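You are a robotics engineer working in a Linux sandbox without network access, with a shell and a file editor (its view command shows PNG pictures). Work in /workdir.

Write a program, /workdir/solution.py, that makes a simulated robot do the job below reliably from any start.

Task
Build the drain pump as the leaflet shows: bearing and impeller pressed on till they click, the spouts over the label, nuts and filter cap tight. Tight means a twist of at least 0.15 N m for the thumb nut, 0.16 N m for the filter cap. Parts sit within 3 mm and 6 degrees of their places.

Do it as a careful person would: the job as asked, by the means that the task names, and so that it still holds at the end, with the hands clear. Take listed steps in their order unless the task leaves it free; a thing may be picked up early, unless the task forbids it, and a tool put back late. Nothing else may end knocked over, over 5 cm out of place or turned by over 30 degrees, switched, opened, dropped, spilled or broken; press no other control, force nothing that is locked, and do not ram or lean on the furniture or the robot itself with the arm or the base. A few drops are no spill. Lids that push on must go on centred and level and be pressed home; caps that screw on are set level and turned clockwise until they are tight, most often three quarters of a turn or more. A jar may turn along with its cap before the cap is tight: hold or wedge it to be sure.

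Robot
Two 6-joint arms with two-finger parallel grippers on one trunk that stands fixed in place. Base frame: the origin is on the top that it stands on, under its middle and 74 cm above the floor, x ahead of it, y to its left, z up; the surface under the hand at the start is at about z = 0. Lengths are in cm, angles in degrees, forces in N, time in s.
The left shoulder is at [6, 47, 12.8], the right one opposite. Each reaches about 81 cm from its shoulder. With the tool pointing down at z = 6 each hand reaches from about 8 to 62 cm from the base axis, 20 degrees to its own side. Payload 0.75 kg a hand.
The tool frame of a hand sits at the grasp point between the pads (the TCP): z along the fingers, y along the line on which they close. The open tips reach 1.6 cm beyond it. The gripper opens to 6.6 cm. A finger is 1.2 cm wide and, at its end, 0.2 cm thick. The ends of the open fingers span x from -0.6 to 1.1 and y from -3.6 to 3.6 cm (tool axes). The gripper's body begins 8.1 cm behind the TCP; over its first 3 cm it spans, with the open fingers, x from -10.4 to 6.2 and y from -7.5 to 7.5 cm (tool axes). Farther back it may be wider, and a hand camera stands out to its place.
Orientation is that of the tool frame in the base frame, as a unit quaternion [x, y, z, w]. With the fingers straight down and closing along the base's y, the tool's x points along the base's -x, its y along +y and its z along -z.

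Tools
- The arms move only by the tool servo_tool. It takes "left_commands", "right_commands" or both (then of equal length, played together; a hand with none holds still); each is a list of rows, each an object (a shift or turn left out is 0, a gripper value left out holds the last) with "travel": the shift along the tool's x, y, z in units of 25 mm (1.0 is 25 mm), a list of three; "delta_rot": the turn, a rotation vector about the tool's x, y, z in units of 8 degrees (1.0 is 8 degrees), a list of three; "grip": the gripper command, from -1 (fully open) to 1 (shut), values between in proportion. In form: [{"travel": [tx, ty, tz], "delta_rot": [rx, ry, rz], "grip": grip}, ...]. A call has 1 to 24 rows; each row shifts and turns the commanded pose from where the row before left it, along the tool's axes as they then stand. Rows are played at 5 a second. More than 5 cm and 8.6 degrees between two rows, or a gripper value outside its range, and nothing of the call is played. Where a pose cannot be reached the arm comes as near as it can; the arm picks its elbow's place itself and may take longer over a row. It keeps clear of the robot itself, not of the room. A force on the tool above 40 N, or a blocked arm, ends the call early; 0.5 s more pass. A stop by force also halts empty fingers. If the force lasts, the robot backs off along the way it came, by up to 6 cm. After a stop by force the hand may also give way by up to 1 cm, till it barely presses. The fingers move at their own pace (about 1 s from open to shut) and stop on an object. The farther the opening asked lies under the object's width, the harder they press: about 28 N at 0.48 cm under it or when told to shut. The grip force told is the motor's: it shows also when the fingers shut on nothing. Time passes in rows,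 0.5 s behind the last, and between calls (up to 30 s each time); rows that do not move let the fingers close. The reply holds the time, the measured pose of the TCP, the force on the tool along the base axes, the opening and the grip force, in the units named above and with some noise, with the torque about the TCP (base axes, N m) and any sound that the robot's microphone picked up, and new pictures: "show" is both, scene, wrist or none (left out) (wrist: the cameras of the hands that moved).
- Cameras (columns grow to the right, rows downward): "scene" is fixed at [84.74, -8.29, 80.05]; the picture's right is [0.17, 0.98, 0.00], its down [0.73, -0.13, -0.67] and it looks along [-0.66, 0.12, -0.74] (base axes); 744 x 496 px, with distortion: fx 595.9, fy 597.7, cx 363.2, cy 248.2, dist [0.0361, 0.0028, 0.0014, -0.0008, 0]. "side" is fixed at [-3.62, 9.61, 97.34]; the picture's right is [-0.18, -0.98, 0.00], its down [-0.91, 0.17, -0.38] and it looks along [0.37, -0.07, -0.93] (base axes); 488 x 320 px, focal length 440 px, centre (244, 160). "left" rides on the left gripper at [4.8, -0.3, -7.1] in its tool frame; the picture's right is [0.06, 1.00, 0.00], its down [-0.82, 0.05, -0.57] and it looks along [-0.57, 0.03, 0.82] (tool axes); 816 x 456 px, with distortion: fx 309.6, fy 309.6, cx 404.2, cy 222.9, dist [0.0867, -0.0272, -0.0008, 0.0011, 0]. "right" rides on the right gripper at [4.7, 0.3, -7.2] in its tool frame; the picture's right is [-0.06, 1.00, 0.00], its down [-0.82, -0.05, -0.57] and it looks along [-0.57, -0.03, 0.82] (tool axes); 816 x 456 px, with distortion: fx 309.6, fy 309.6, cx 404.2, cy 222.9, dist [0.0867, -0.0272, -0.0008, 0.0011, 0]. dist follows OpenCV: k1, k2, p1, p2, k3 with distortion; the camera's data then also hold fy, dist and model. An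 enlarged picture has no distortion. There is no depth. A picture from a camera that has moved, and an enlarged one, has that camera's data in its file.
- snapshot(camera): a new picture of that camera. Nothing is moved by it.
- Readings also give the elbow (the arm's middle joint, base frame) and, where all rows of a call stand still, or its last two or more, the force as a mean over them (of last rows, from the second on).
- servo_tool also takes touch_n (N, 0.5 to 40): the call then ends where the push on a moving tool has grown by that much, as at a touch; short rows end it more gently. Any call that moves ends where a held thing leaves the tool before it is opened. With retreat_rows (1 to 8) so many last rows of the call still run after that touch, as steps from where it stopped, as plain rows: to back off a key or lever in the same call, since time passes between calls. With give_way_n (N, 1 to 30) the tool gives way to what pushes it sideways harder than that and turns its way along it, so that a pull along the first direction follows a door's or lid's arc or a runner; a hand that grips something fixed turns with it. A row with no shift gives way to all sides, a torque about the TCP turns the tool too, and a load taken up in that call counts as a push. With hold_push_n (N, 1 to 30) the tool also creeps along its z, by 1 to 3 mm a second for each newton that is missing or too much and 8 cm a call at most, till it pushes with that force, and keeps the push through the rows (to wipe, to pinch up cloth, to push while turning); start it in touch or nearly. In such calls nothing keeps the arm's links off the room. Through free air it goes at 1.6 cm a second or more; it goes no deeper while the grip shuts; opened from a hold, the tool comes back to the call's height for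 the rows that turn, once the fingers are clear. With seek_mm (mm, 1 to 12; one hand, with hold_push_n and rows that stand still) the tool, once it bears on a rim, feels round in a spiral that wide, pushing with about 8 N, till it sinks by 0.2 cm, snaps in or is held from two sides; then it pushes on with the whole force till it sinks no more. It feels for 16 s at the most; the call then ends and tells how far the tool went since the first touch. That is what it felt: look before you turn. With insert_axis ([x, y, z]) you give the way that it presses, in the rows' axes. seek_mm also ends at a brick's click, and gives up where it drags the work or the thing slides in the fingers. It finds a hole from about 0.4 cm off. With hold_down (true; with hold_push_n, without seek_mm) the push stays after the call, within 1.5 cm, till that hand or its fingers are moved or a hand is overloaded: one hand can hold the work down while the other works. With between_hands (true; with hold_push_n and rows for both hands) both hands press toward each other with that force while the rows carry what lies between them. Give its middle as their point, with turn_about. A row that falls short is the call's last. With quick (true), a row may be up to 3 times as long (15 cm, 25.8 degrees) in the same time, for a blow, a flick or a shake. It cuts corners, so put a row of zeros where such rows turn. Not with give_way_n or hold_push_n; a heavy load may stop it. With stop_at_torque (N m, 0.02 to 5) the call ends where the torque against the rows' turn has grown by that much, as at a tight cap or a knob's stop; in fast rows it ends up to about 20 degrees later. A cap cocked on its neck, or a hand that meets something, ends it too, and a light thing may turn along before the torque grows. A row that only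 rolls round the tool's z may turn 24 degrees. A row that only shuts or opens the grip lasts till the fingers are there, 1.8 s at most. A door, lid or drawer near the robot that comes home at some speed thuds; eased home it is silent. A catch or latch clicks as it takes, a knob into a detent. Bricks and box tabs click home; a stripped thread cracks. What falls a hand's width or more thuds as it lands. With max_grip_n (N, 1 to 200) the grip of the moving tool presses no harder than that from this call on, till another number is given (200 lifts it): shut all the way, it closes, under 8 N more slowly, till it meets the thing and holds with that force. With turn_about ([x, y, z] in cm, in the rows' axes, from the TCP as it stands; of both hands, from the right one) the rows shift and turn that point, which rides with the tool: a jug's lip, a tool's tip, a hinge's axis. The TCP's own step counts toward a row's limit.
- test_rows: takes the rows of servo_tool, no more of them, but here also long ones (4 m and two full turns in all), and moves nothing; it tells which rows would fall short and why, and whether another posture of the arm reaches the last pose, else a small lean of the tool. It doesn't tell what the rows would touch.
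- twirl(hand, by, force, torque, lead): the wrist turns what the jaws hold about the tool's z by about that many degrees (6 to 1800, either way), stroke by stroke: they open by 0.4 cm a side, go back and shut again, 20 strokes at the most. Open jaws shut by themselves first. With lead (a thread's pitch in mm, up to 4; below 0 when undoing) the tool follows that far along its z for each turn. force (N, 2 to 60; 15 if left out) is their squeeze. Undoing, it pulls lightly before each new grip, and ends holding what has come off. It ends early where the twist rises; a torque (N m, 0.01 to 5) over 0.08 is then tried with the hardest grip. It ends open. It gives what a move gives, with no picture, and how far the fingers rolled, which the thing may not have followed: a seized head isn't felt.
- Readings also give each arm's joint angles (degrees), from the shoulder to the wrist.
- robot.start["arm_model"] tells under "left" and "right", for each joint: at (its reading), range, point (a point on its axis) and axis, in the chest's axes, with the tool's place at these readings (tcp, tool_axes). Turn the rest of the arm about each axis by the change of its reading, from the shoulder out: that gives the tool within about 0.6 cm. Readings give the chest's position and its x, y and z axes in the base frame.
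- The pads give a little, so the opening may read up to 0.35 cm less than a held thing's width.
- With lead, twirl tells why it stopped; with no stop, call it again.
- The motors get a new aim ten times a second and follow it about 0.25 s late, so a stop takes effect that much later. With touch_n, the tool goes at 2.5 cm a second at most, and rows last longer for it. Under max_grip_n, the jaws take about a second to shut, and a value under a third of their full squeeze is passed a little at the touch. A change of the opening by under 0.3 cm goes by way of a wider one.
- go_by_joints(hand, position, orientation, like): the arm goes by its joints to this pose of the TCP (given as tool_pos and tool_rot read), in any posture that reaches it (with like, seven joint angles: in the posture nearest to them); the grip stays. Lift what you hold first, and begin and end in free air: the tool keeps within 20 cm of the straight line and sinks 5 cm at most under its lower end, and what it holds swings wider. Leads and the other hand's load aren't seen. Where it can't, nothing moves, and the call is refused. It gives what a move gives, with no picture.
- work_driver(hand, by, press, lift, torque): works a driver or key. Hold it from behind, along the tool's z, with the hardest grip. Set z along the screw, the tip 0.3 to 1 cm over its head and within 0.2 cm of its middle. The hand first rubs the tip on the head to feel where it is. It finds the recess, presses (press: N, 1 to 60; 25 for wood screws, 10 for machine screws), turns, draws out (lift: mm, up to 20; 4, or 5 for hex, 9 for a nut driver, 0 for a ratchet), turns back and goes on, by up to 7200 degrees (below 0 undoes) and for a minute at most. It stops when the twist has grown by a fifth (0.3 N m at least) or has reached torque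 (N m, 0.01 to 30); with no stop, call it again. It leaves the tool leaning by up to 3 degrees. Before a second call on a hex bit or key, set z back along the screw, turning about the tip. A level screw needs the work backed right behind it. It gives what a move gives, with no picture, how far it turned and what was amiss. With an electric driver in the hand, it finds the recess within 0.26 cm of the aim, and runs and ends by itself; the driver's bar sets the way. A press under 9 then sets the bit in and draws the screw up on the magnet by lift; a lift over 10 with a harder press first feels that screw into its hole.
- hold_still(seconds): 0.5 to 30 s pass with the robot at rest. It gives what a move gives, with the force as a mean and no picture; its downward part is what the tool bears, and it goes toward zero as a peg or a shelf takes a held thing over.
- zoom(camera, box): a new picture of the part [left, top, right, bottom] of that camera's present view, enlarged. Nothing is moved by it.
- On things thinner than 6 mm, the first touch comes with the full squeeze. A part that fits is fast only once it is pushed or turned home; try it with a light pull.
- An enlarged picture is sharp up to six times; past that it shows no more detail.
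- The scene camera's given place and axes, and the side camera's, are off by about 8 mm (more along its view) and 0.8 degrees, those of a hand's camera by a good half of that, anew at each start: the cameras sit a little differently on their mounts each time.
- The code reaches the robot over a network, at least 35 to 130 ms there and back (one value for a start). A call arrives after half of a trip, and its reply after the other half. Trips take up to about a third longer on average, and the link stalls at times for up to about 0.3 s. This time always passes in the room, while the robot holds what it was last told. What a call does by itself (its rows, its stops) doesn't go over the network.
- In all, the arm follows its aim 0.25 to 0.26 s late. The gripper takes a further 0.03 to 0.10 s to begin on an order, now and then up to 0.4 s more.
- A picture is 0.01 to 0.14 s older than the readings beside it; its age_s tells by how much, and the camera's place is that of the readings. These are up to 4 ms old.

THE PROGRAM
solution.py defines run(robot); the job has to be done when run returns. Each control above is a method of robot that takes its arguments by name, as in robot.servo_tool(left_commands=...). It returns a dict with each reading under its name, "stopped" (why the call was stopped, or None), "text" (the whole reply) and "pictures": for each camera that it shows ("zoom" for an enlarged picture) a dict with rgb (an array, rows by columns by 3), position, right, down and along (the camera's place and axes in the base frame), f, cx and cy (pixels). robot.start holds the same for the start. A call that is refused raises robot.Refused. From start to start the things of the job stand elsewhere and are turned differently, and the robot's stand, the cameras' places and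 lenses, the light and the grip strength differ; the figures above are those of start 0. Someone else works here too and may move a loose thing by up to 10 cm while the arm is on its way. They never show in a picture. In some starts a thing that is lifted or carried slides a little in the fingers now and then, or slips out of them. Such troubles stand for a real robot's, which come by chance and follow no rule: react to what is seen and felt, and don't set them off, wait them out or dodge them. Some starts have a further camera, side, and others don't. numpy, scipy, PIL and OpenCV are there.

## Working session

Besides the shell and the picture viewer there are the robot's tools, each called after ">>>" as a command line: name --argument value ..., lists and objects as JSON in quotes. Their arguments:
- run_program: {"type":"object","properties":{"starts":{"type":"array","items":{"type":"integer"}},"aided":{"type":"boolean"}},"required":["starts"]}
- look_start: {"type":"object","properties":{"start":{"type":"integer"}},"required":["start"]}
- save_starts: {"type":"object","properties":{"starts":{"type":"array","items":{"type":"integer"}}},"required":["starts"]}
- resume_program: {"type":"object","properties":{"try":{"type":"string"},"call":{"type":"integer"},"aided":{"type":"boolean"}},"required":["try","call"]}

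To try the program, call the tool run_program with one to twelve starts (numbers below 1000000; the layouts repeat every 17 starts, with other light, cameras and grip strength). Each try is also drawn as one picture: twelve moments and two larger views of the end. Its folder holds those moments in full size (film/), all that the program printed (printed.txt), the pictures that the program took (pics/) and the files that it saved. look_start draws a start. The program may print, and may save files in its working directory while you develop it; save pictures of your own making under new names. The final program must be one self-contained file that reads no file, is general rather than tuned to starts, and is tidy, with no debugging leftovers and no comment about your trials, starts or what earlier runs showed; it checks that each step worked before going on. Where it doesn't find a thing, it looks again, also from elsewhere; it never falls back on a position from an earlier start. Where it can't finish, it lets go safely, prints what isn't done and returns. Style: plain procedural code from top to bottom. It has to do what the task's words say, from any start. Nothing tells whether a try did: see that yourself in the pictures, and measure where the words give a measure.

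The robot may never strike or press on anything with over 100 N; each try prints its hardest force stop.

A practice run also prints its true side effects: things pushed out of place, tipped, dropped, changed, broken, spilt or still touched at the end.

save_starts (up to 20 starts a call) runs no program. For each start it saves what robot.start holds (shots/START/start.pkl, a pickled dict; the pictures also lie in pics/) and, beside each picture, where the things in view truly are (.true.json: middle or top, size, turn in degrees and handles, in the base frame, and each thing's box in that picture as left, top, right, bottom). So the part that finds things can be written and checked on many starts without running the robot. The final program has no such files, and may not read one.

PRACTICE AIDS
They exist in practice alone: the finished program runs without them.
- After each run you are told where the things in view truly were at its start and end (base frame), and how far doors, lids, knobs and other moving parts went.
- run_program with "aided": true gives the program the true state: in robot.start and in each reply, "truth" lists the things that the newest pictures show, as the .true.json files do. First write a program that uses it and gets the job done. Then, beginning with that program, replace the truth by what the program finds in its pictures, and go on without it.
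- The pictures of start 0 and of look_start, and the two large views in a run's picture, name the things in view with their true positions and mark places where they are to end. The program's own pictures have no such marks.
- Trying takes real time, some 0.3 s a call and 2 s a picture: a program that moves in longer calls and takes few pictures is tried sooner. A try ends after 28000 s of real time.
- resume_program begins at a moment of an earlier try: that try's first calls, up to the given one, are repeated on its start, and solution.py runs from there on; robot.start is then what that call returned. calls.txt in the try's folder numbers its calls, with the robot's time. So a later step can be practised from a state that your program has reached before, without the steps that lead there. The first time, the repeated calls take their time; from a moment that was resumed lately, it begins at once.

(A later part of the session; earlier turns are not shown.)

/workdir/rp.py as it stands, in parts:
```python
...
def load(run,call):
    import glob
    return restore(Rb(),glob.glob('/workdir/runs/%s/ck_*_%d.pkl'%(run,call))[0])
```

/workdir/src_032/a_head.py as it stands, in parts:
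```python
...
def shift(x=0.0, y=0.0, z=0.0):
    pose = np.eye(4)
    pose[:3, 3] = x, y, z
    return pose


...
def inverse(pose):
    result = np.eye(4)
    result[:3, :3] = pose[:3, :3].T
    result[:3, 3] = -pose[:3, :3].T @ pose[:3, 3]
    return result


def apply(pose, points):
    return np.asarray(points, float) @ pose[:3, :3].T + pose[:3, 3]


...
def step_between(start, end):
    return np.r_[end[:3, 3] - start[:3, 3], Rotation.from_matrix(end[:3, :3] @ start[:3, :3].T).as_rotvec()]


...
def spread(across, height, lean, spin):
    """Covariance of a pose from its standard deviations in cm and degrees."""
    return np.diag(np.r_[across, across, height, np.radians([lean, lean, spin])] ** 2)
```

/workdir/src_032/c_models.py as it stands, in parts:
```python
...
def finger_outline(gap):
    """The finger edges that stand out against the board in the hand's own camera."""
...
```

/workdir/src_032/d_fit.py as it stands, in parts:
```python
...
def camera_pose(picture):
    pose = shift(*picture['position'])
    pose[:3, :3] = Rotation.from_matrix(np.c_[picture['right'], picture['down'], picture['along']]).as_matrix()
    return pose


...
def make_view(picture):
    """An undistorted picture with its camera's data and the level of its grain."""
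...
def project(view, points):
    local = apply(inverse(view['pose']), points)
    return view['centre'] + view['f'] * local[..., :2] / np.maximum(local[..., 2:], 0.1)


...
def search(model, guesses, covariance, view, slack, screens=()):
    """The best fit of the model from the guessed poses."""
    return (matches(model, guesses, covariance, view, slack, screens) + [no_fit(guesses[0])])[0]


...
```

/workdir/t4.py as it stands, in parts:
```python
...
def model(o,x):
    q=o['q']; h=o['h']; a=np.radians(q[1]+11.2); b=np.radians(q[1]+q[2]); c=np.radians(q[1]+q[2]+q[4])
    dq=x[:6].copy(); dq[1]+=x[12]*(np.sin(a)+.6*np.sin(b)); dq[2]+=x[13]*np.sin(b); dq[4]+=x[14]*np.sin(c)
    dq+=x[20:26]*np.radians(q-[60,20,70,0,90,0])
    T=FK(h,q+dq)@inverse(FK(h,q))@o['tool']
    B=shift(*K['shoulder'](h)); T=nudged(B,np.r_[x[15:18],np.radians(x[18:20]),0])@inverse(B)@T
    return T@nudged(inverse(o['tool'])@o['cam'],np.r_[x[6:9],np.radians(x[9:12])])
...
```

>>> run_program --starts '[102,103,104,105,106,107,108,109,110,111]'

```text
start 102: the program ran to its end; ended at 990 s after 571 calls; force stops 0; side effects: none; picture: runs/032_start102/film.png
truly, at the start (base frame, cm): pump motor middle [27.2, 5.6, 5.6], turned 97.0 degrees; magnet rotor middle [27.6, 18.1, 4.0], turned -60.0 degrees; seal ring middle [34.3, 19.2, 2.0], turned -89.0 degrees; pump housing middle [40.6, -14.3, 4.7], turned -84.0 degrees; fluff filter middle [16.7, 34.2, 3.5], turned 163.0 degrees; brass bearing middle [34.7, 26.0, 1.5], turned 25.0 degrees; impeller middle [41.0, 19.5, 1.7], turned 29.0 degrees; thumb nut middle [22.3, -32.2, 1.7], turned 97.0 degrees; thumb nut middle [37.9, -3.2, 1.7], turned 132.0 degrees; thumb nut middle [16.9, -24.1, 1.7], turned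 46.0 degrees; filter cap middle [24.1, -7.9, 2.9], turned -147.0 degrees; drain pump kit board middle [43.1, 0.8, 0.9], turned -89.0 degrees; leaflet middle [60.2, 1.1, 14.2], turned -89.0 degrees
truly, at the end (base frame, cm): pump motor middle [24.8, 1.5, 5.6], turned 124.0 degrees; magnet rotor middle [25.7, 2.2, 4.6], turned -92.0 degrees; seal ring middle [25.6, 2.2, 5.8], turned -82.0 degrees; pump housing middle [25.7, 2.2, 9.3], turned 125.0 degrees; fluff filter middle [25.6, 2.2, 11.5], turned 124.0 degrees; brass bearing middle [25.7, 2.1, 5.8], turned 29.0 degrees; impeller middle [25.7, 2.2, 7.2], turned -41.0 degrees; thumb nut middle [25.2, 7.7, 9.7], turned 94.0 degrees; thumb nut middle [21.0, -1.0, 9.7], turned -82.0 degrees; thumb nut middle [30.7, -0.3, 9.7], turned -37.0 degrees; filter cap middle [25.6, 2.2, 13.8], turned -124.0 degrees
The pump is built.

start 103: the program ran to its end; ended at 944 s after 563 calls; force stops 0; side effects: none; picture: runs/032_start103/film.png
truly, at the start (base frame, cm): pump motor middle [38.3, 6.5, 5.6], turned 145.0 degrees; magnet rotor middle [16.1, -1.7, 4.0], turned 35.0 degrees; seal ring middle [32.4, 21.6, 2.0], turned -89.0 degrees; pump housing middle [41.6, -28.7, 4.7], turned -73.0 degrees; fluff filter middle [40.3, 19.7, 3.5], turned -120.0 degrees; brass bearing middle [24.3, 11.4, 1.5], turned -61.0 degrees; impeller middle [25.2, 40.2, 1.7], turned -139.0 degrees; thumb nut middle [14.9, -17.4, 1.7], turned 71.0 degrees; thumb nut middle [18.5, 3.7, 1.7], turned -100.0 degrees; thumb nut middle [38.2, -8.7, 1.7], turned -124.0 degrees; filter cap middle [24.4, -32.3, 2.9], turned -105.0 degrees; drain pump kit board middle [41.2, 3.2, 0.9], turned -89.0 degrees;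 leaflet middle [58.3, 3.6, 14.2], turned -89.0 degrees
truly, at the end (base frame, cm): pump motor middle [28.1, 0.4, 5.6], turned -110.0 degrees; magnet rotor middle [27.1, 0.8, 4.6], turned 38.0 degrees; seal ring middle [27.1, 0.8, 5.8], turned -124.0 degrees; pump housing middle [27.0, 0.8, 9.3], turned -109.0 degrees; fluff filter middle [27.1, 0.8, 11.5], turned -64.0 degrees; brass bearing middle [27.1, 0.8, 5.8], turned -92.0 degrees; impeller middle [27.1, 0.8, 7.2], turned 160.0 degrees; thumb nut middle [32.4, -1.1, 9.7], turned -11.0 degrees; thumb nut middle [26.1, 6.3, 9.7], turned -131.0 degrees; thumb nut middle [22.8, -2.8, 9.7], turned 178.0 degrees; filter cap middle [27.1, 0.8, 13.8], turned -85.0 degrees
The pump is built.

start 104: the program ran to its end; ended at 897 s after 556 calls; force stops 0; side effects: none; picture: runs/032_start104/film.png
truly, at the start (base frame, cm): pump motor middle [18.3, -0.6, 5.6], turned -109.0 degrees; magnet rotor middle [40.4, 17.0, 4.0], turned 112.0 degrees; seal ring middle [33.2, 16.1, 2.0], turned -90.0 degrees; pump housing middle [36.8, -22.9, 4.7], turned -90.0 degrees; fluff filter middle [43.6, 25.3, 3.5], turned 160.0 degrees; brass bearing middle [15.6, 18.5, 1.5], turned 149.0 degrees; impeller middle [35.6, 8.9, 1.7], turned 113.0 degrees; thumb nut middle [18.9, 13.8, 1.7], turned -91.0 degrees; thumb nut middle [41.0, -3.4, 1.7], turned -147.0 degrees; thumb nut middle [35.1, -35.3, 1.7], turned -126.0 degrees; filter cap middle [16.6, -26.4, 2.9], turned -179.0 degrees; drain pump kit board middle [41.5, -2.5, 0.9], turned -90.0 degrees; leaflet middle [58.6, -2.6, 14.2], turned -90.0 degrees
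truly, at the end (base frame, cm): pump motor middle [27.0, -1.6, 5.6], turned -135.0 degrees; magnet rotor middle [26.3, -0.8, 4.6], turned 67.0 degrees; seal ring middle [26.3, -0.8, 5.8], turned -140.0 degrees; pump housing middle [26.3, -0.8, 9.3], turned -135.0 degrees; fluff filter middle [26.3, -0.9, 11.5], turned 89.0 degrees; brass bearing middle [26.3, -0.8, 5.8], turned 90.0 degrees; impeller middle [26.3, -0.8, 7.2], turned 28.0 degrees; thumb nut middle [27.8, 4.6, 9.7], turned -161.0 degrees; thumb nut middle [30.2, -4.8, 9.7], turned 111.0 degrees; thumb nut middle [20.8, -2.2, 9.7], turned -148.0 degrees; filter cap middle [26.3, -0.8, 13.8], turned -172.0 degrees
The pump is built.

start 105: the program ran to its end; ended at 1144 s after 687 calls; force stops 0; side effects: none; picture: runs/032_start105/film.png
truly, at the start (base frame, cm): pump motor middle [36.7, -6.2, 5.6], turned 154.0 degrees; magnet rotor middle [23.2, -10.2, 4.0], turned 135.0 degrees; seal ring middle [33.0, 13.7, 2.0], turned -92.0 degrees; pump housing middle [35.4, -25.4, 4.7], turned -92.0 degrees; fluff filter middle [22.7, 0.5, 3.5], turned 41.0 degrees; brass bearing middle [43.2, 15.2, 1.5], turned 152.0 degrees; impeller middle [40.2, 27.2, 1.7], turned -110.0 degrees; thumb nut middle [34.1, 6.6, 1.7], turned -89.0 degrees; thumb nut middle [14.9, -33.1, 1.7], turned -125.0 degrees; thumb nut middle [31.8, -37.1, 1.7], turned 100.0 degrees; filter cap middle [38.6, -36.7, 2.9], turned 7.0 degrees; drain pump kit board middle [40.8, -5.1, 0.9], turned -92.0 degrees; leaflet middle [57.8, -5.8, 14.2], turned -92.0 degrees
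truly, at the end (base frame, cm): pump motor middle [23.1, 0.8, 5.6], turned 158.0 degrees; magnet rotor middle [23.5, 1.8, 4.6], turned 144.0 degrees; seal ring middle [23.5, 1.8, 5.8], turned -156.0 degrees; pump housing middle [23.6, 1.9, 9.3], turned 158.0 degrees; fluff filter middle [23.6, 1.9, 11.5], turned 84.0 degrees; brass bearing middle [23.5, 1.8, 5.8], turned 82.0 degrees; impeller middle [23.5, 1.8, 7.2], turned -123.0 degrees; thumb nut middle [21.4, -3.4, 9.7], turned 148.0 degrees; thumb nut middle [20.1, 6.2, 9.7], turned -53.0 degrees; thumb nut middle [29.1, 2.6, 9.7], turned -50.0 degrees; filter cap middle [23.6, 1.8, 13.8], turned 41.0 degrees; drain pump kit board middle [40.8, -5.1, 0.9], turned -92.0 degrees
The pump is built.

start 106: the program ran to its end; ended at 1009 s after 613 calls; force stops 1, the hardest at 40 N; side effects: none; picture: runs/032_start106/film.png
truly, at the start (base frame, cm): pump motor middle [40.1, 14.1, 5.6], turned -101.0 degrees; magnet rotor middle [30.2, 45.9, 4.0], turned 87.0 degrees; seal ring middle [32.7, 26.5, 2.0], turned -88.0 degrees; pump housing middle [38.5, -7.9, 4.7], turned -19.0 degrees; fluff filter middle [21.2, 44.8, 3.5], turned -138.0 degrees; brass bearing middle [36.8, 33.4, 1.5], turned 2.0 degrees; impeller middle [17.1, 19.5, 1.7], turned -68.0 degrees; thumb nut middle [21.0, 12.5, 1.7], turned 5.0 degrees; thumb nut middle [27.4, -24.6, 1.7], turned -151.0 degrees; thumb nut middle [20.0, 1.0, 1.7], turned 73.0 degrees; filter cap middle [35.5, -30.9, 2.9], turned -110.0 degrees; drain pump kit board middle [41.9, 8.4, 0.9], turned -88.0 degrees; leaflet middle [59.0, 9.1, 14.2], turned -88.0 degrees
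truly, at the end (base frame, cm): pump motor middle [21.2, -2.7, 5.6], turned -117.0 degrees; magnet rotor middle [20.2, -2.2, 4.6], turned 12.0 degrees; seal ring middle [20.2, -2.2, 5.8], turned -137.0 degrees; pump housing middle [20.1, -2.2, 9.3], turned -117.0 degrees; fluff filter middle [21.2, 44.8, 3.5], turned -138.0 degrees; brass bearing middle [20.2, -2.2, 5.8], turned -99.0 degrees; impeller middle [20.2, -2.2, 7.2], turned -132.0 degrees; thumb nut middle [21.0, 12.5, 1.7], turned 5.0 degrees; thumb nut middle [25.2, -4.7, 10.3], turned 5.0 degrees; thumb nut middle [19.9, 3.4, 9.7], turned 73.0 degrees; filter cap middle [35.5, -30.9, 2.9], turned -110.0 degrees; drain pump kit board middle [42.0, 8.4, 0.9], turned -88.0 degrees
Stopped: the nut won't come tight. Not done: nut, nut, filter, cap.

start 107: the program ran to its end; ended at 996 s after 617 calls; force stops 0; side effects: none; picture: runs/032_start107/film.png
truly, at the start (base frame, cm): pump motor middle [38.8, 1.5, 5.6], turned -176.0 degrees; magnet rotor middle [27.4, 6.0, 4.0], turned -38.0 degrees; seal ring middle [34.2, 20.3, 2.0], turned -92.0 degrees; pump housing middle [17.9, -10.2, 4.7], turned -101.0 degrees; fluff filter middle [28.5, 12.6, 3.5], turned 121.0 degrees; brass bearing middle [14.6, 4.5, 1.2], turned -94.0 degrees; impeller middle [25.8, 27.7, 1.7], turned -107.0 degrees; thumb nut middle [17.1, 9.8, 1.7], turned -151.0 degrees; thumb nut middle [15.4, -25.1, 1.7], turned -130.0 degrees; thumb nut middle [31.1, -18.2, 1.7], turned -150.0 degrees; filter cap middle [42.6, -14.3, 2.9], turned -60.0 degrees; drain pump kit board middle [42.1, 1.6, 0.9], turned -92.0 degrees; leaflet middle [59.2, 1.0, 14.2], turned -92.0 degrees
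truly, at the end (base frame, cm): pump motor middle [25.0, -0.1, 5.6], turned 144.0 degrees; magnet rotor middle [25.6, 0.8, 4.6], turned -61.0 degrees; seal ring middle [25.6, 0.8, 5.8], turned -109.0 degrees; pump housing middle [25.7, 0.8, 9.3], turned 144.0 degrees; fluff filter middle [25.7, 0.8, 11.5], turned 99.0 degrees; brass bearing middle [25.6, 0.8, 5.8], turned -72.0 degrees; impeller middle [25.6, 0.8, 7.2], turned -126.0 degrees; thumb nut middle [31.2, 0.2, 9.7], turned 97.0 degrees; thumb nut middle [23.3, 5.9, 9.7], turned -119.0 degrees; thumb nut middle [22.4, -3.8, 9.7], turned -158.0 degrees; filter cap middle [25.6, 0.8, 13.8], turned -40.0 degrees
The pump is built.

start 108: the program ran to its end; ended at 1230 s after 700 calls; force stops 0; side effects: none; picture: runs/032_start108/film.png
truly, at the start (base frame, cm): pump motor middle [37.4, 1.5, 5.6], turned 93.0 degrees; magnet rotor middle [24.6, 24.6, 4.0], turned 103.0 degrees; seal ring middle [34.7, 13.5, 2.0], turned -90.0 degrees; pump housing middle [19.0, -5.8, 4.7], turned -179.0 degrees; fluff filter middle [12.1, 11.1, 1.9], turned 86.0 degrees; brass bearing middle [35.5, 21.1, 1.5], turned -34.0 degrees; impeller middle [15.3, 18.8, 1.4], turned 121.0 degrees; thumb nut middle [21.6, 11.8, 1.7], turned -111.0 degrees; thumb nut middle [28.6, -41.0, 1.7], turned -3.0 degrees; thumb nut middle [45.2, -15.0, 1.7], turned -77.0 degrees; filter cap middle [36.7, -15.6, 2.9], turned -33.0 degrees; drain pump kit board middle [43.2, -5.0, 0.9], turned -90.0 degrees; leaflet middle [60.3, -5.0, 14.2], turned -90.0 degrees
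truly, at the end (base frame, cm): pump motor middle [23.7, 0.0, 5.6], turned 117.0 degrees; magnet rotor middle [24.7, 0.5, 4.6], turned 44.0 degrees; seal ring middle [24.7, 0.5, 5.8], turned -134.0 degrees; pump housing middle [24.7, 0.6, 9.3], turned 116.0 degrees; fluff filter middle [24.8, 0.6, 11.5], turned 117.0 degrees; brass bearing middle [24.7, 0.5, 5.8], turned -46.0 degrees; impeller middle [24.7, 0.5, 7.2], turned -141.0 degrees; thumb nut middle [19.7, -2.1, 9.7], turned -42.0 degrees; thumb nut middle [24.9, 6.1, 9.7], turned 18.0 degrees; thumb nut middle [29.4, -2.5, 9.7], turned -158.0 degrees; filter cap middle [24.7, 0.5, 13.8], turned -15.0 degrees
The pump is built.

start 109: the program ran to its end; ended at 928 s after 565 calls; force stops 0; side effects: none; picture: runs/032_start109/film.png
truly, at the start (base frame, cm): pump motor middle [23.8, -3.5, 5.6], turned -166.0 degrees; magnet rotor middle [24.9, -22.1, 4.0], turned -50.0 degrees; seal ring middle [34.0, 14.8, 2.0], turned -91.0 degrees; pump housing middle [37.5, -24.3, 4.7], turned -91.0 degrees; fluff filter middle [29.3, 30.8, 3.5], turned 5.0 degrees; brass bearing middle [25.8, 23.4, 1.5], turned 54.0 degrees; impeller middle [18.1, 24.1, 1.7], turned 129.0 degrees; thumb nut middle [26.8, -42.6, 1.7], turned -94.0 degrees; thumb nut middle [40.6, 3.8, 1.7], turned -9.0 degrees; thumb nut middle [36.2, -15.0, 1.7], turned -113.0 degrees; filter cap middle [18.1, -35.8, 2.9], turned 109.0 degrees; drain pump kit board middle [42.3, -3.8, 0.9], turned -91.0 degrees; leaflet middle [59.4, -4.0, 14.2], turned -91.0 degrees
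truly, at the end (base frame, cm): pump motor middle [24.5, 1.6, 5.6], turned 145.0 degrees; magnet rotor middle [25.2, 2.5, 4.6], turned -45.0 degrees; seal ring middle [25.1, 2.4, 5.8], turned -106.0 degrees; pump housing middle [25.2, 2.5, 9.3], turned 145.0 degrees; fluff filter middle [25.1, 2.4, 11.5], turned -80.0 degrees; brass bearing middle [25.1, 2.5, 5.8], turned -31.0 degrees; impeller middle [25.2, 2.5, 7.2], turned 129.0 degrees; thumb nut middle [21.9, -2.1, 9.7], turned -73.0 degrees; thumb nut middle [22.7, 7.5, 9.7], turned -71.0 degrees; thumb nut middle [30.7, 2.0, 9.7], turned -162.0 degrees; filter cap middle [25.2, 2.4, 13.8], turned -136.0 degrees
The pump is built.

start 110: the program ran to its end; ended at 1034 s after 613 calls; force stops 0; side effects: none; picture: runs/032_start110/film.png
truly, at the start (base frame, cm): pump motor middle [21.8, -10.8, 5.6], turned 180.0 degrees; magnet rotor middle [30.4, 3.3, 4.0], turned -1.0 degrees; seal ring middle [32.1, 11.1, 2.0], turned -87.0 degrees; pump housing middle [31.6, -37.2, 4.7], turned 18.0 degrees; fluff filter middle [34.6, 26.9, 3.5], turned -150.0 degrees; brass bearing middle [26.2, 24.3, 1.5], turned -114.0 degrees; impeller middle [43.7, 1.6, 1.7], turned -86.0 degrees; thumb nut middle [43.6, -34.3, 1.7], turned 56.0 degrees; thumb nut middle [19.7, -23.1, 1.7], turned -69.0 degrees; thumb nut middle [14.8, -32.6, 1.0], turned 137.0 degrees; filter cap middle [40.3, -13.8, 2.9], turned -110.0 degrees; drain pump kit board middle [41.5, -7.0, 0.9], turned -87.0 degrees; leaflet middle [58.6, -6.1, 14.2], turned -87.0 degrees
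truly, at the end (base frame, cm): pump motor middle [22.9, -1.8, 5.6], turned 150.0 degrees; magnet rotor middle [23.5, -0.8, 4.6], turned -13.0 degrees; seal ring middle [23.5, -0.8, 5.8], turned -82.0 degrees; pump housing middle [23.5, -0.7, 9.3], turned 150.0 degrees; fluff filter middle [23.4, -0.7, 11.5], turned 105.0 degrees; brass bearing middle [23.5, -0.8, 5.8], turned -171.0 degrees; impeller middle [23.5, -0.8, 7.2], turned 134.0 degrees; thumb nut middle [20.7, -5.7, 9.7], turned 74.0 degrees; thumb nut middle [20.7, 4.0, 9.7], turned -62.0 degrees; thumb nut middle [29.1, -0.9, 9.7], turned 118.0 degrees; filter cap middle [23.4, -0.8, 13.8], turned -93.0 degrees; drain pump kit board middle [41.6, -6.9, 0.9], turned -87.0 degrees
The pump is built.

start 111: the program ran to its end; ended at 918 s after 552 calls; force stops 0; side effects: none; picture: runs/032_start111/film.png
truly, at the start (base frame, cm): pump motor middle [13.0, -22.9, 5.3], turned 53.0 degrees; magnet rotor middle [34.6, -14.3, 4.0], turned -58.0 degrees; seal ring middle [34.4, 15.8, 2.0], turned -90.0 degrees; pump housing middle [38.3, -23.2, 4.7], turned -90.0 degrees; fluff filter middle [39.4, 6.1, 3.5], turned -81.0 degrees; brass bearing middle [34.5, 36.0, 1.5], turned 119.0 degrees; impeller middle [46.7, 0.1, 1.7], turned -13.0 degrees; thumb nut middle [28.4, 10.2, 1.7], turned 5.0 degrees; thumb nut middle [19.1, 2.4, 1.7], turned -112.0 degrees; thumb nut middle [25.8, -14.5, 1.7], turned -164.0 degrees; filter cap middle [37.0, -33.6, 2.9], turned -175.0 degrees; drain pump kit board middle [42.9, -2.7, 0.9], turned -90.0 degrees; leaflet middle [60.0, -2.7, 14.2], turned -90.0 degrees
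truly, at the end (base frame, cm): pump motor middle [23.4, 2.3, 5.6], turned 30.0 degrees; magnet rotor middle [24.0, 1.4, 4.6], turned -28.0 degrees; seal ring middle [24.0, 1.4, 5.8], turned -166.0 degrees; pump housing middle [24.0, 1.4, 9.3], turned 30.0 degrees; fluff filter middle [24.0, 1.5, 11.5], turned -90.0 degrees; brass bearing middle [24.0, 1.4, 5.8], turned 74.0 degrees; impeller middle [24.0, 1.4, 7.2], turned 3.0 degrees; thumb nut middle [21.1, 6.2, 9.7], turned -5.0 degrees; thumb nut middle [21.2, -3.5, 9.7], turned -145.0 degrees; thumb nut middle [29.6, 1.4, 9.7], turned 144.0 degrees; filter cap middle [23.9, 1.5, 13.8], turned -127.0 degrees
The pump is built.
```

View /workdir/runs/032_start106/film.png

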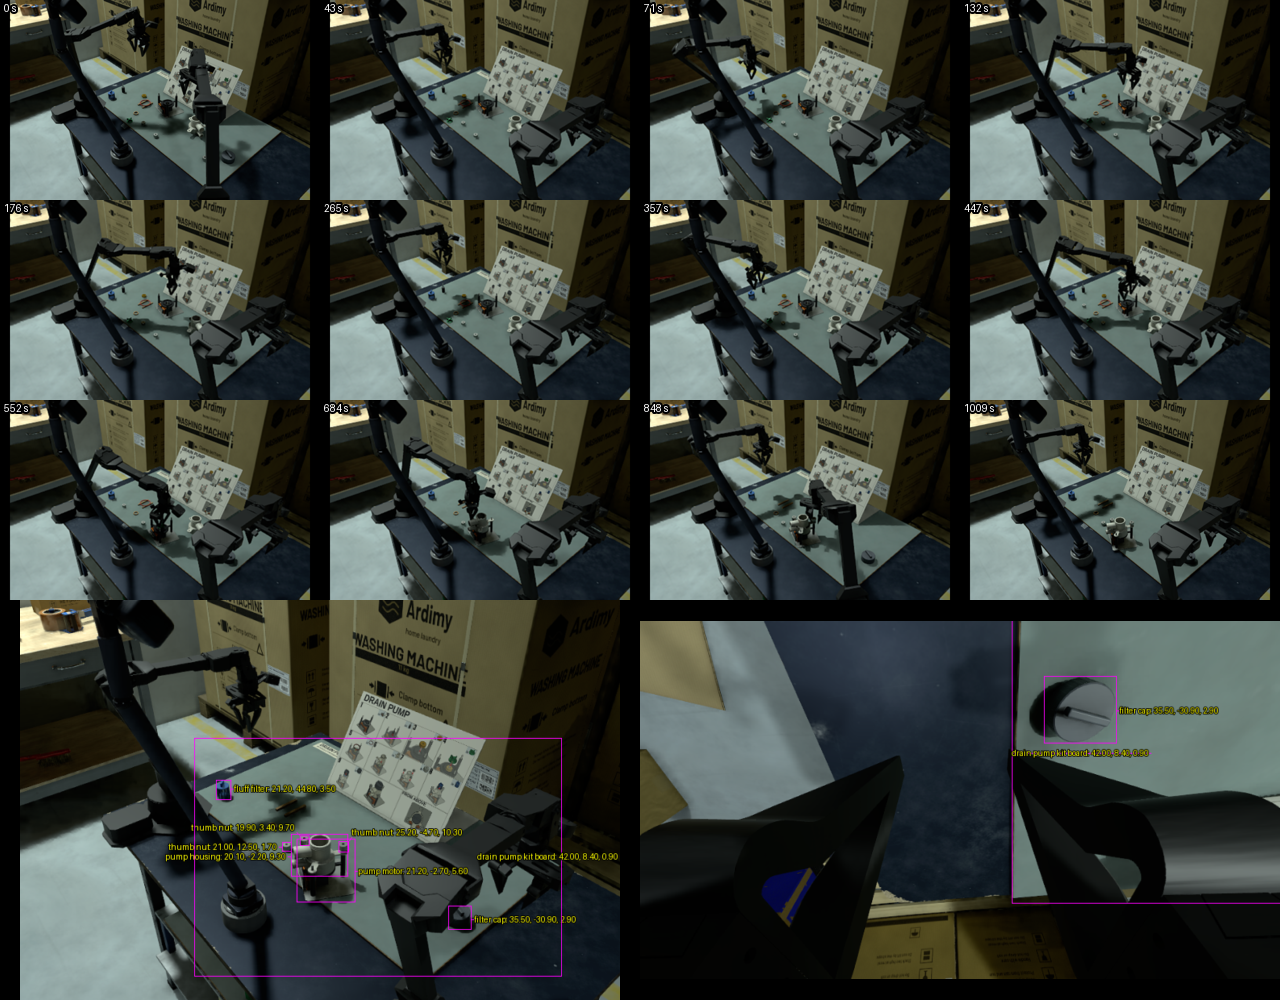

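```bash
cd /workdir; cp solution.py final_032.py; ls runs/032_start106; cat runs/032_start106/pics/$(ls runs/032_start106/pics | grep json | tail -1); cat > camtrack.py <<'E'
import sys, glob, json, numpy as np
np.set_printoptions(precision=1, suppress=True)
d='runs/'+sys.argv[1]
calls=[l.split() for l in open(d+'/calls.txt') if 'zoom' in l]
fs=sorted(glob.glob(d+'/pics/*_zoom.json'))
print(len(calls),len(fs))
for c,f in zip(calls,fs):
    if int(sys.argv[2])<=int(c[0])<=int(sys.argv[3]):
        j=json.load(open(f)); print(c[0],c[1],f.split('/')[-1][:4],np.array(j['position']),'dir %.0f'%np.degrees(np.arctan2(j['along'][1],j['along'][0])),'f %.0f'%j['f'])
E
python camtrack.py 032_start106 270 620
```

```text
calls.txt
film
film.png
pics
printed.txt
solution.py
{"position": [27.78, -6.06, 23.42], "right": [-0.4533, -0.8911, -0.0216], "down": [-0.781, 0.3854, 0.4914], "along": [-0.4296, 0.2396, -0.8707], "f": 1200.0, "cx": 452.4, "cy": 630.2, "age_s": 0.122}268 268
276 526.7 307_ [24.1  5.  18.1] dir -105 f 448
277 527.1 308_ [24.1  4.9 18.1] dir -105 f 949
279 531.3 310_ [13.2 21.4 15.1] dir -17 f 1253
287 542.3 318_ [21.5  4.8 19.5] dir -73 f 942
288 542.5 319_ [21.5  4.8 19.5] dir -73 f 546
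297 553.4 329_ [21.8  4.9 19.6] dir -73 f 531
298 553.8 330_ [21.8  4.9 19.6] dir -73 f 879
300 557.6 332_ [29.1 29.3 15.3] dir -37 f 798
307 568.9 339_ [21.7  5.1 17.2] dir -71 f 619
308 569.0 340_ [21.7  5.1 17.2] dir -71 f 463
317 582.0 350_ [22.   4.8 18.1] dir -71 f 494
318 582.3 351_ [22.   4.8 18.1] dir -71 f 618
321 590.0 354_ [ 38.8 -10.7  17. ] dir 94 f 563
327 601.1 360_ [18.4  0.3 20.6] dir 10 f 447
328 601.4 361_ [18.4  0.3 20.6] dir 10 f 581
340 615.2 374_ [19.6  0.4 20.1] dir 7 f 554
341 615.5 375_ [19.6  0.4 20.1] dir 7 f 519
344 622.9 378_ [17.9 35.  15. ] dir -33 f 1562
350 631.8 384_ [19.8  9.6 21.8] dir -55 f 1158
351 632.0 385_ [19.8  9.6 21.8] dir -55 f 451
360 642.7 394_ [19.1  9.6 22.6] dir -55 f 471
361 643.4 395_ [19.1  9.6 22.6] dir -55 f 1020
363 646.0 398_ [20.  10.6 22. ] dir -72 f 1035
369 652.6 404_ [17.4  8.1 18.9] dir -23 f 824
375 659.8 410_ [17.4  8.3 18.9] dir -24 f 815
377 668.1 412_ [17.5  8.2 18.9] dir -24 f 810
379 676.7 414_ [17.5  8.2 18.9] dir -24 f 810
381 684.6 417_ [17.5  8.2 18.9] dir -24 f 810
383 692.4 419_ [17.5  8.2 18.8] dir -23 f 810
385 700.4 421_ [17.6  8.1 18.9] dir -23 f 815
387 709.3 423_ [17.6  8.1 18.9] dir -23 f 815
389 717.6 425_ [17.6  8.  18.8] dir -24 f 810
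391 725.8 428_ [17.7  8.2 18.9] dir -23 f 810
393 734.9 430_ [17.7  8.  18.8] dir -23 f 806
395 743.9 432_ [17.8  7.9 18.8] dir -23 f 810
397 752.5 434_ [17.9  7.8 18.8] dir -24 f 810
399 757.4 436_ [17.9  7.7 18.8] dir -24 f 810
405 764.5 443_ [17.9  7.8 18.7] dir -24 f 806
411 771.8 449_ [17.9  7.8 18.7] dir -24 f 801
417 778.9 455_ [18.1  7.5 18.7] dir -24 f 806
426 789.0 464_ [22.9 10.2 22.4] dir -98 f 484
427 789.4 465_ [22.9 10.2 22.4] dir -98 f 1074
430 797.3 468_ [ 25.1 -27.2  12.3] dir 41 f 1414
438 808.0 477_ [24.8 -1.9 19.5] dir 8 f 1055
439 808.2 478_ [24.8 -1.9 19.5] dir 8 f 476
451 821.8 490_ [24.7 -2.4 19.9] dir 5 f 513
452 822.1 491_ [24.6 -2.3 19.9] dir 5 f 995
454 825.4 493_ [25.3 -0.5 18.6] dir -19 f 933
460 831.9 499_ [25.4 -3.9 15.5] dir 20 f 718
466 839.3 505_ [25.4 -2.2 19.6] dir 1 f 483
467 839.6 506_ [25.4 -2.2 19.6] dir 1 f 961
469 842.5 508_ [24.8 -0.7 18.5] dir -20 f 937
474 848.1 514_ [25.1 -4.2 15.2] dir 20 f 694
480 855.7 520_ [24.9 -1.8 19.1] dir -8 f 489
481 856.0 521_ [24.9 -1.8 19.1] dir -8 f 954
483 858.6 523_ [24.5 -0.9 18.5] dir -21 f 931
490 866.3 530_ [24.5 -4.2 15.4] dir 18 f 711
496 873.3 536_ [24.5 -1.9 19.2] dir -10 f 487
497 873.6 537_ [24.5 -1.9 19.2] dir -10 f 954
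499 876.2 539_ [24.  -1.  18.4] dir -23 f 936
505 883.2 545_ [24.1 -4.2 15.5] dir 16 f 713
513 891.8 553_ [24.9 -1.9 19.4] dir -14 f 456
514 892.1 554_ [24.9 -1.9 19.4] dir -14 f 961
516 894.5 557_ [24.4 -1.2 18.7] dir -22 f 944
522 901.3 563_ [24.4 -4.4 15.7] dir 16 f 727
528 908.6 569_ [24.4 -2.6 19.7] dir -3 f 513
529 908.9 570_ [24.5 -2.6 19.7] dir -3 f 990
531 911.7 572_ [24.3 -1.2 18.5] dir -26 f 937
539 920.3 580_ [24.2 -4.6 15.7] dir 14 f 727
546 928.5 587_ [24.6 -1.6 19.3] dir -20 f 477
547 928.8 588_ [24.6 -1.6 19.4] dir -20 f 963
549 931.1 590_ [24.  -1.4 18.7] dir -26 f 951
555 937.8 596_ [23.9 -4.7 15.3] dir 12 f 708
563 946.6 605_ [23.8 -2.  19.2] dir -16 f 492
564 946.9 606_ [23.8 -2.  19.2] dir -16 f 967
567 954.3 609_ [30.7 -5.4 19.3] dir 150 f 920
570 957.6 612_ [30.8 -5.4 23.4] dir 149 f 479
571 958.4 613_ [30.8 -5.4 23.4] dir 149 f 1260
573 960.5 615_ [29.3 -4.8 19.3] dir 148 f 916
579 967.6 621_ [30.2 -2.  16.2] dir -160 f 748
582 971.0 624_ [30.  -2.1 19.5] dir -158 f 395
583 971.6 625_ [30.  -2.  19.6] dir -158 f 997
585 974.8 627_ [28.5 -5.8 19.3] dir 149 f 917
588 978.2 630_ [28.6 -5.8 23.1] dir 149 f 461
589 978.9 631_ [28.6 -5.8 23.2] dir 149 f 489
590 979.8 632_ [28.6 -5.8 23.2] dir 149 f 1178
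592 982.0 634_ [28.7 -5.4 19.6] dir 149 f 944
601 991.8 644_ [29.3 -2.4 16.3] dir -159 f 744
604 995.1 647_ [29.2 -2.5 19.8] dir -157 f 399
605 995.7 648_ [29.2 -2.5 19.8] dir -157 f 1012
607 998.9 650_ [27.7 -6.1 19.6] dir 151 f 936
610 1002.3 653_ [27.8 -6.1 23.4] dir 151 f 467
611 1003.0 654_ [27.8 -6.1 23.4] dir 151 f 494
612 1003.7 655_ [27.8 -6.1 23.4] dir 151 f 1200
```

```bash
cd /workdir && sed -n '438,470p' runs/032_start106/calls.txt | tr '\n' ';'; python - <<'E'
import cv2, numpy as np
d='runs/032_start106/pics/'
ims=[]
for n in (404,410,499,514,545,596,621,644,655):
    i=cv2.resize(cv2.imread(d+'%d_zoom.png'%n),(544,304)); cv2.putText(i,str(n),(5,20),0,.6,(0,255,255),2); ims.append(i)
cv2.imwrite('pics/m.png',np.vstack([np.hstack(ims[k:k+3]) for k in (0,3,6)]))
E
```

```text
438 808.0 s zoom;439 808.2 s zoom;440 809.8 s servo_tool;441 810.8 s servo_tool;442 811.8 s servo_tool;443 812.7 s servo_tool;444 813.7 s servo_tool;445 814.9 s servo_tool;446 816.2 s servo_tool;447 817.4 s servo_tool;448 818.6 s servo_tool;449 820.0 s servo_tool;450 821.7 s servo_tool;451 821.8 s zoom;452 822.1 s zoom;453 825.3 s servo_tool;454 825.4 s zoom;455 827.0 s servo_tool;456 827.9 s servo_tool;457 829.9 s servo_tool;458 830.7 s servo_tool;459 831.8 s servo_tool;460 831.9 s zoom;461 834.2 s servo_tool;462 835.1 s servo_tool;463 836.4 s servo_tool;464 838.2 s servo_tool;465 839.2 s servo_tool;466 839.3 s zoom;467 839.6 s zoom;468 842.4 s servo_tool;469 842.5 s zoom;470 844.0 s servo_tool;
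```

View /workdir/pics/m.png

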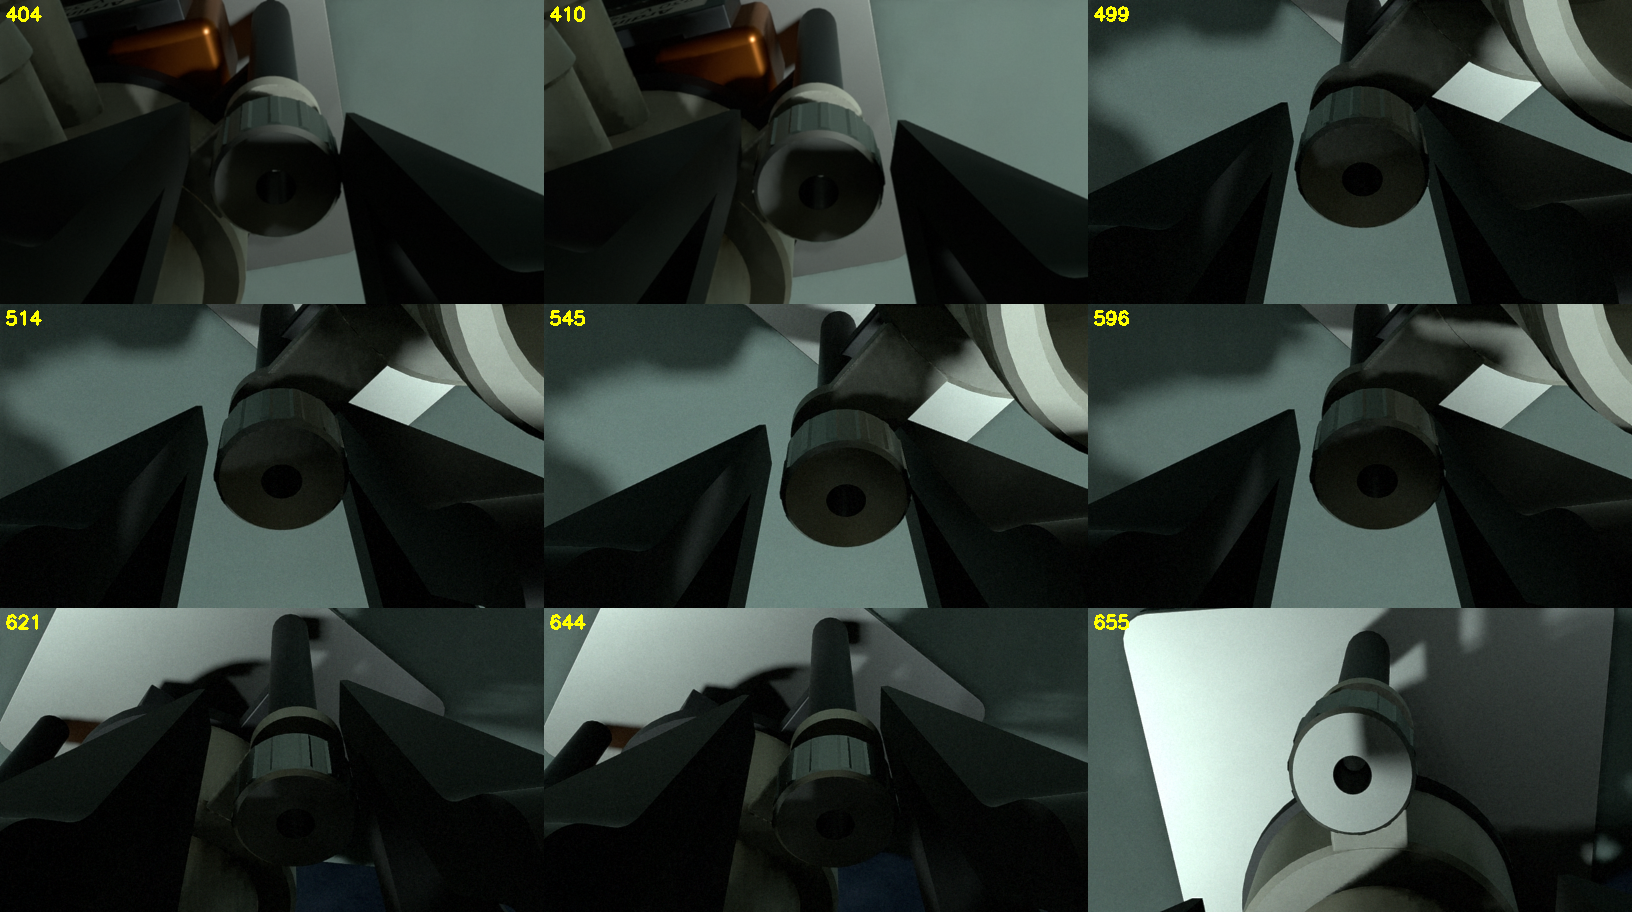

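>>> save_starts --starts '[106]'

```text
shots/106: start.pkl, pics/000_scene.true.json, pics/000_right.true.json, pics/000_left.true.json, pics/000_side.true.json
```

```bash
cd /workdir && cat > mounts.py <<'E'
import pickle, glob, sys, numpy as np
import final_032 as S
np.set_printoptions(precision=2, suppress=True, linewidth=200)
M={}
for f in glob.glob('shots/*/start.pkl'):
    s=pickle.load(open(f,'rb'))
    for a in ('left','right'):
        p=S.shift(*s[a+'_tool_pos']); p[:3,:3]=S.Rotation.from_quat(s[a+'_tool_rot']).as_matrix()
        M[int(f.split('/')[1]),a]=(S.inverse(p)@S.camera_pose(s['pictures'][a]), s['pictures'][a]['f'], s['pictures'][a]['rgb'].shape[1])
for d in glob.glob('runs/0[23]*'):
    n=int(d.split('start')[1]); ck=sorted(glob.glob(d+'/ck_motor*'))
    if ck and (n,'left') not in M:
        try: job=pickle.load(open(ck[0],'rb'))[0]
        except Exception as e: continue
        for a in job['arms']:
            if 'lens' in a: M[n,a['name']]=(a['mount'],a['lens']['f'],a['lens']['size'][0])
P=np.array([m[0][:3,3] for m in M.values()]); print(len(P),'pct',np.percentile(P,[0,2,10,50,90,98,100],axis=0).T)
for k,m in sorted(M.items(),key=lambda kv:-kv[1][0][2,3])[:14]: print(k,m[0][:3,3],m[0][:3,2],round(m[1]),m[2])
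print(M[106,'left'][0][:3,3],M[106,'right'][0][:3,3])
pickle.dump(M,open('mounts.pkl','wb'))
E
python mounts.py
```

```text
190 pct [[ 4.2   4.64  4.69  4.75  4.82  4.85  4.87]
 [-0.4  -0.38 -0.35  0.04  0.31  0.33  0.37]
 [-7.16 -7.15 -7.14 -7.11 -7.08 -7.07 -6.28]]
(106, 'right') [ 4.2   0.24 -6.28] [-0.57 -0.04  0.82] 310 816
(86, 'left') [ 4.63 -0.15 -6.97] [-0.57  0.03  0.82] 310 816
(80, 'right') [ 4.76  0.22 -7.06] [-0.57 -0.03  0.82] 310 816
(81, 'right') [ 4.76  0.25 -7.07] [-0.57 -0.03  0.82] 310 816
(94, 'right') [ 4.78  0.27 -7.07] [-0.57 -0.03  0.82] 310 816
(67, 'right') [ 4.74  0.23 -7.07] [-0.57 -0.03  0.82] 310 816
(101, 'right') [ 4.78  0.3  -7.07] [-0.57 -0.03  0.82] 310 816
(50021, 'right') [ 4.71  0.32 -7.07] [-0.57 -0.03  0.82] 310 816
(89, 'right') [ 4.77  0.32 -7.07] [-0.57 -0.03  0.82] 310 816
(34, 'right') [ 4.77  0.33 -7.08] [-0.57 -0.03  0.82] 310 816
(100, 'right') [ 4.81  0.27 -7.08] [-0.58 -0.04  0.82] 310 816
(51, 'left') [ 4.85 -0.32 -7.08] [-0.58  0.03  0.82] 310 816
(56, 'right') [ 4.79  0.27 -7.08] [-0.57 -0.03  0.82] 310 816
(8, 'left') [ 4.75 -0.18 -7.08] [-0.57  0.03  0.82] 310 816
[ 4.83 -0.26 -7.13] [ 4.2   0.24 -6.28]
```

```bash
cd /workdir && cat > t16.py <<'E'
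import pickle, glob, json, numpy as np, cv2
from final_032 import *
np.set_printoptions(precision=2, suppress=True, linewidth=200)
M=pickle.load(open('mounts.pkl','rb'))
fs=sorted(glob.glob('runs/032_start106/pics/*_zoom.json'))[:4]
ims=[]
for f,a,gap in zip(fs,('left','left','right','right'),(2.4,5.5,2.4,5.5)):
    p=json.load(open(f)); p['rgb']=cv2.imread(f[:-4]+'png')[:,:,::-1]
    v=make_view(p); tool=v['pose']@inverse(M[106,a][0]); model=finger_outline(gap)
    fit=search(model,[tool@shift(z=z) for z in (0,-0.6,0.6)],spread(.6,.6,.6,.6),v,1.6)
    print(a,gap,round(fit['score'],2),fit['count'],step_between(np.eye(4),inverse(tool)@fit['pose'])*[1,1,1,57,57,57])
    im=np.clip(p['rgb'][:,:,::-1]*1.8,0,255).astype('uint8').copy()
    for pose,c in((tool,(0,0,255)),(fit['pose'],(0,255,0))):
        for x,y in project(v,apply(pose,model['points'])): cv2.circle(im,(int(x),int(y)),1,c,-1)
    ims.append(cv2.resize(im,(720,402)))
cv2.imwrite('pics/m.png',np.vstack([np.hstack(ims[:2]),np.hstack(ims[2:])]))
E
python t16.py
```

```text
left 2.4 0.93 150 [0.18 0.06 0.11 0.17 0.25 0.56]
left 5.5 0.91 134 [0.05 0.07 0.42 0.05 0.15 0.27]
right 2.4 0.62 138 [-0.31 -0.29 -0.13 -0.08 -0.54 -3.01]
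right 5.5 0.7 138 [-0.4  -0.17 -0.11 -0.07  0.31 -0.78]
```

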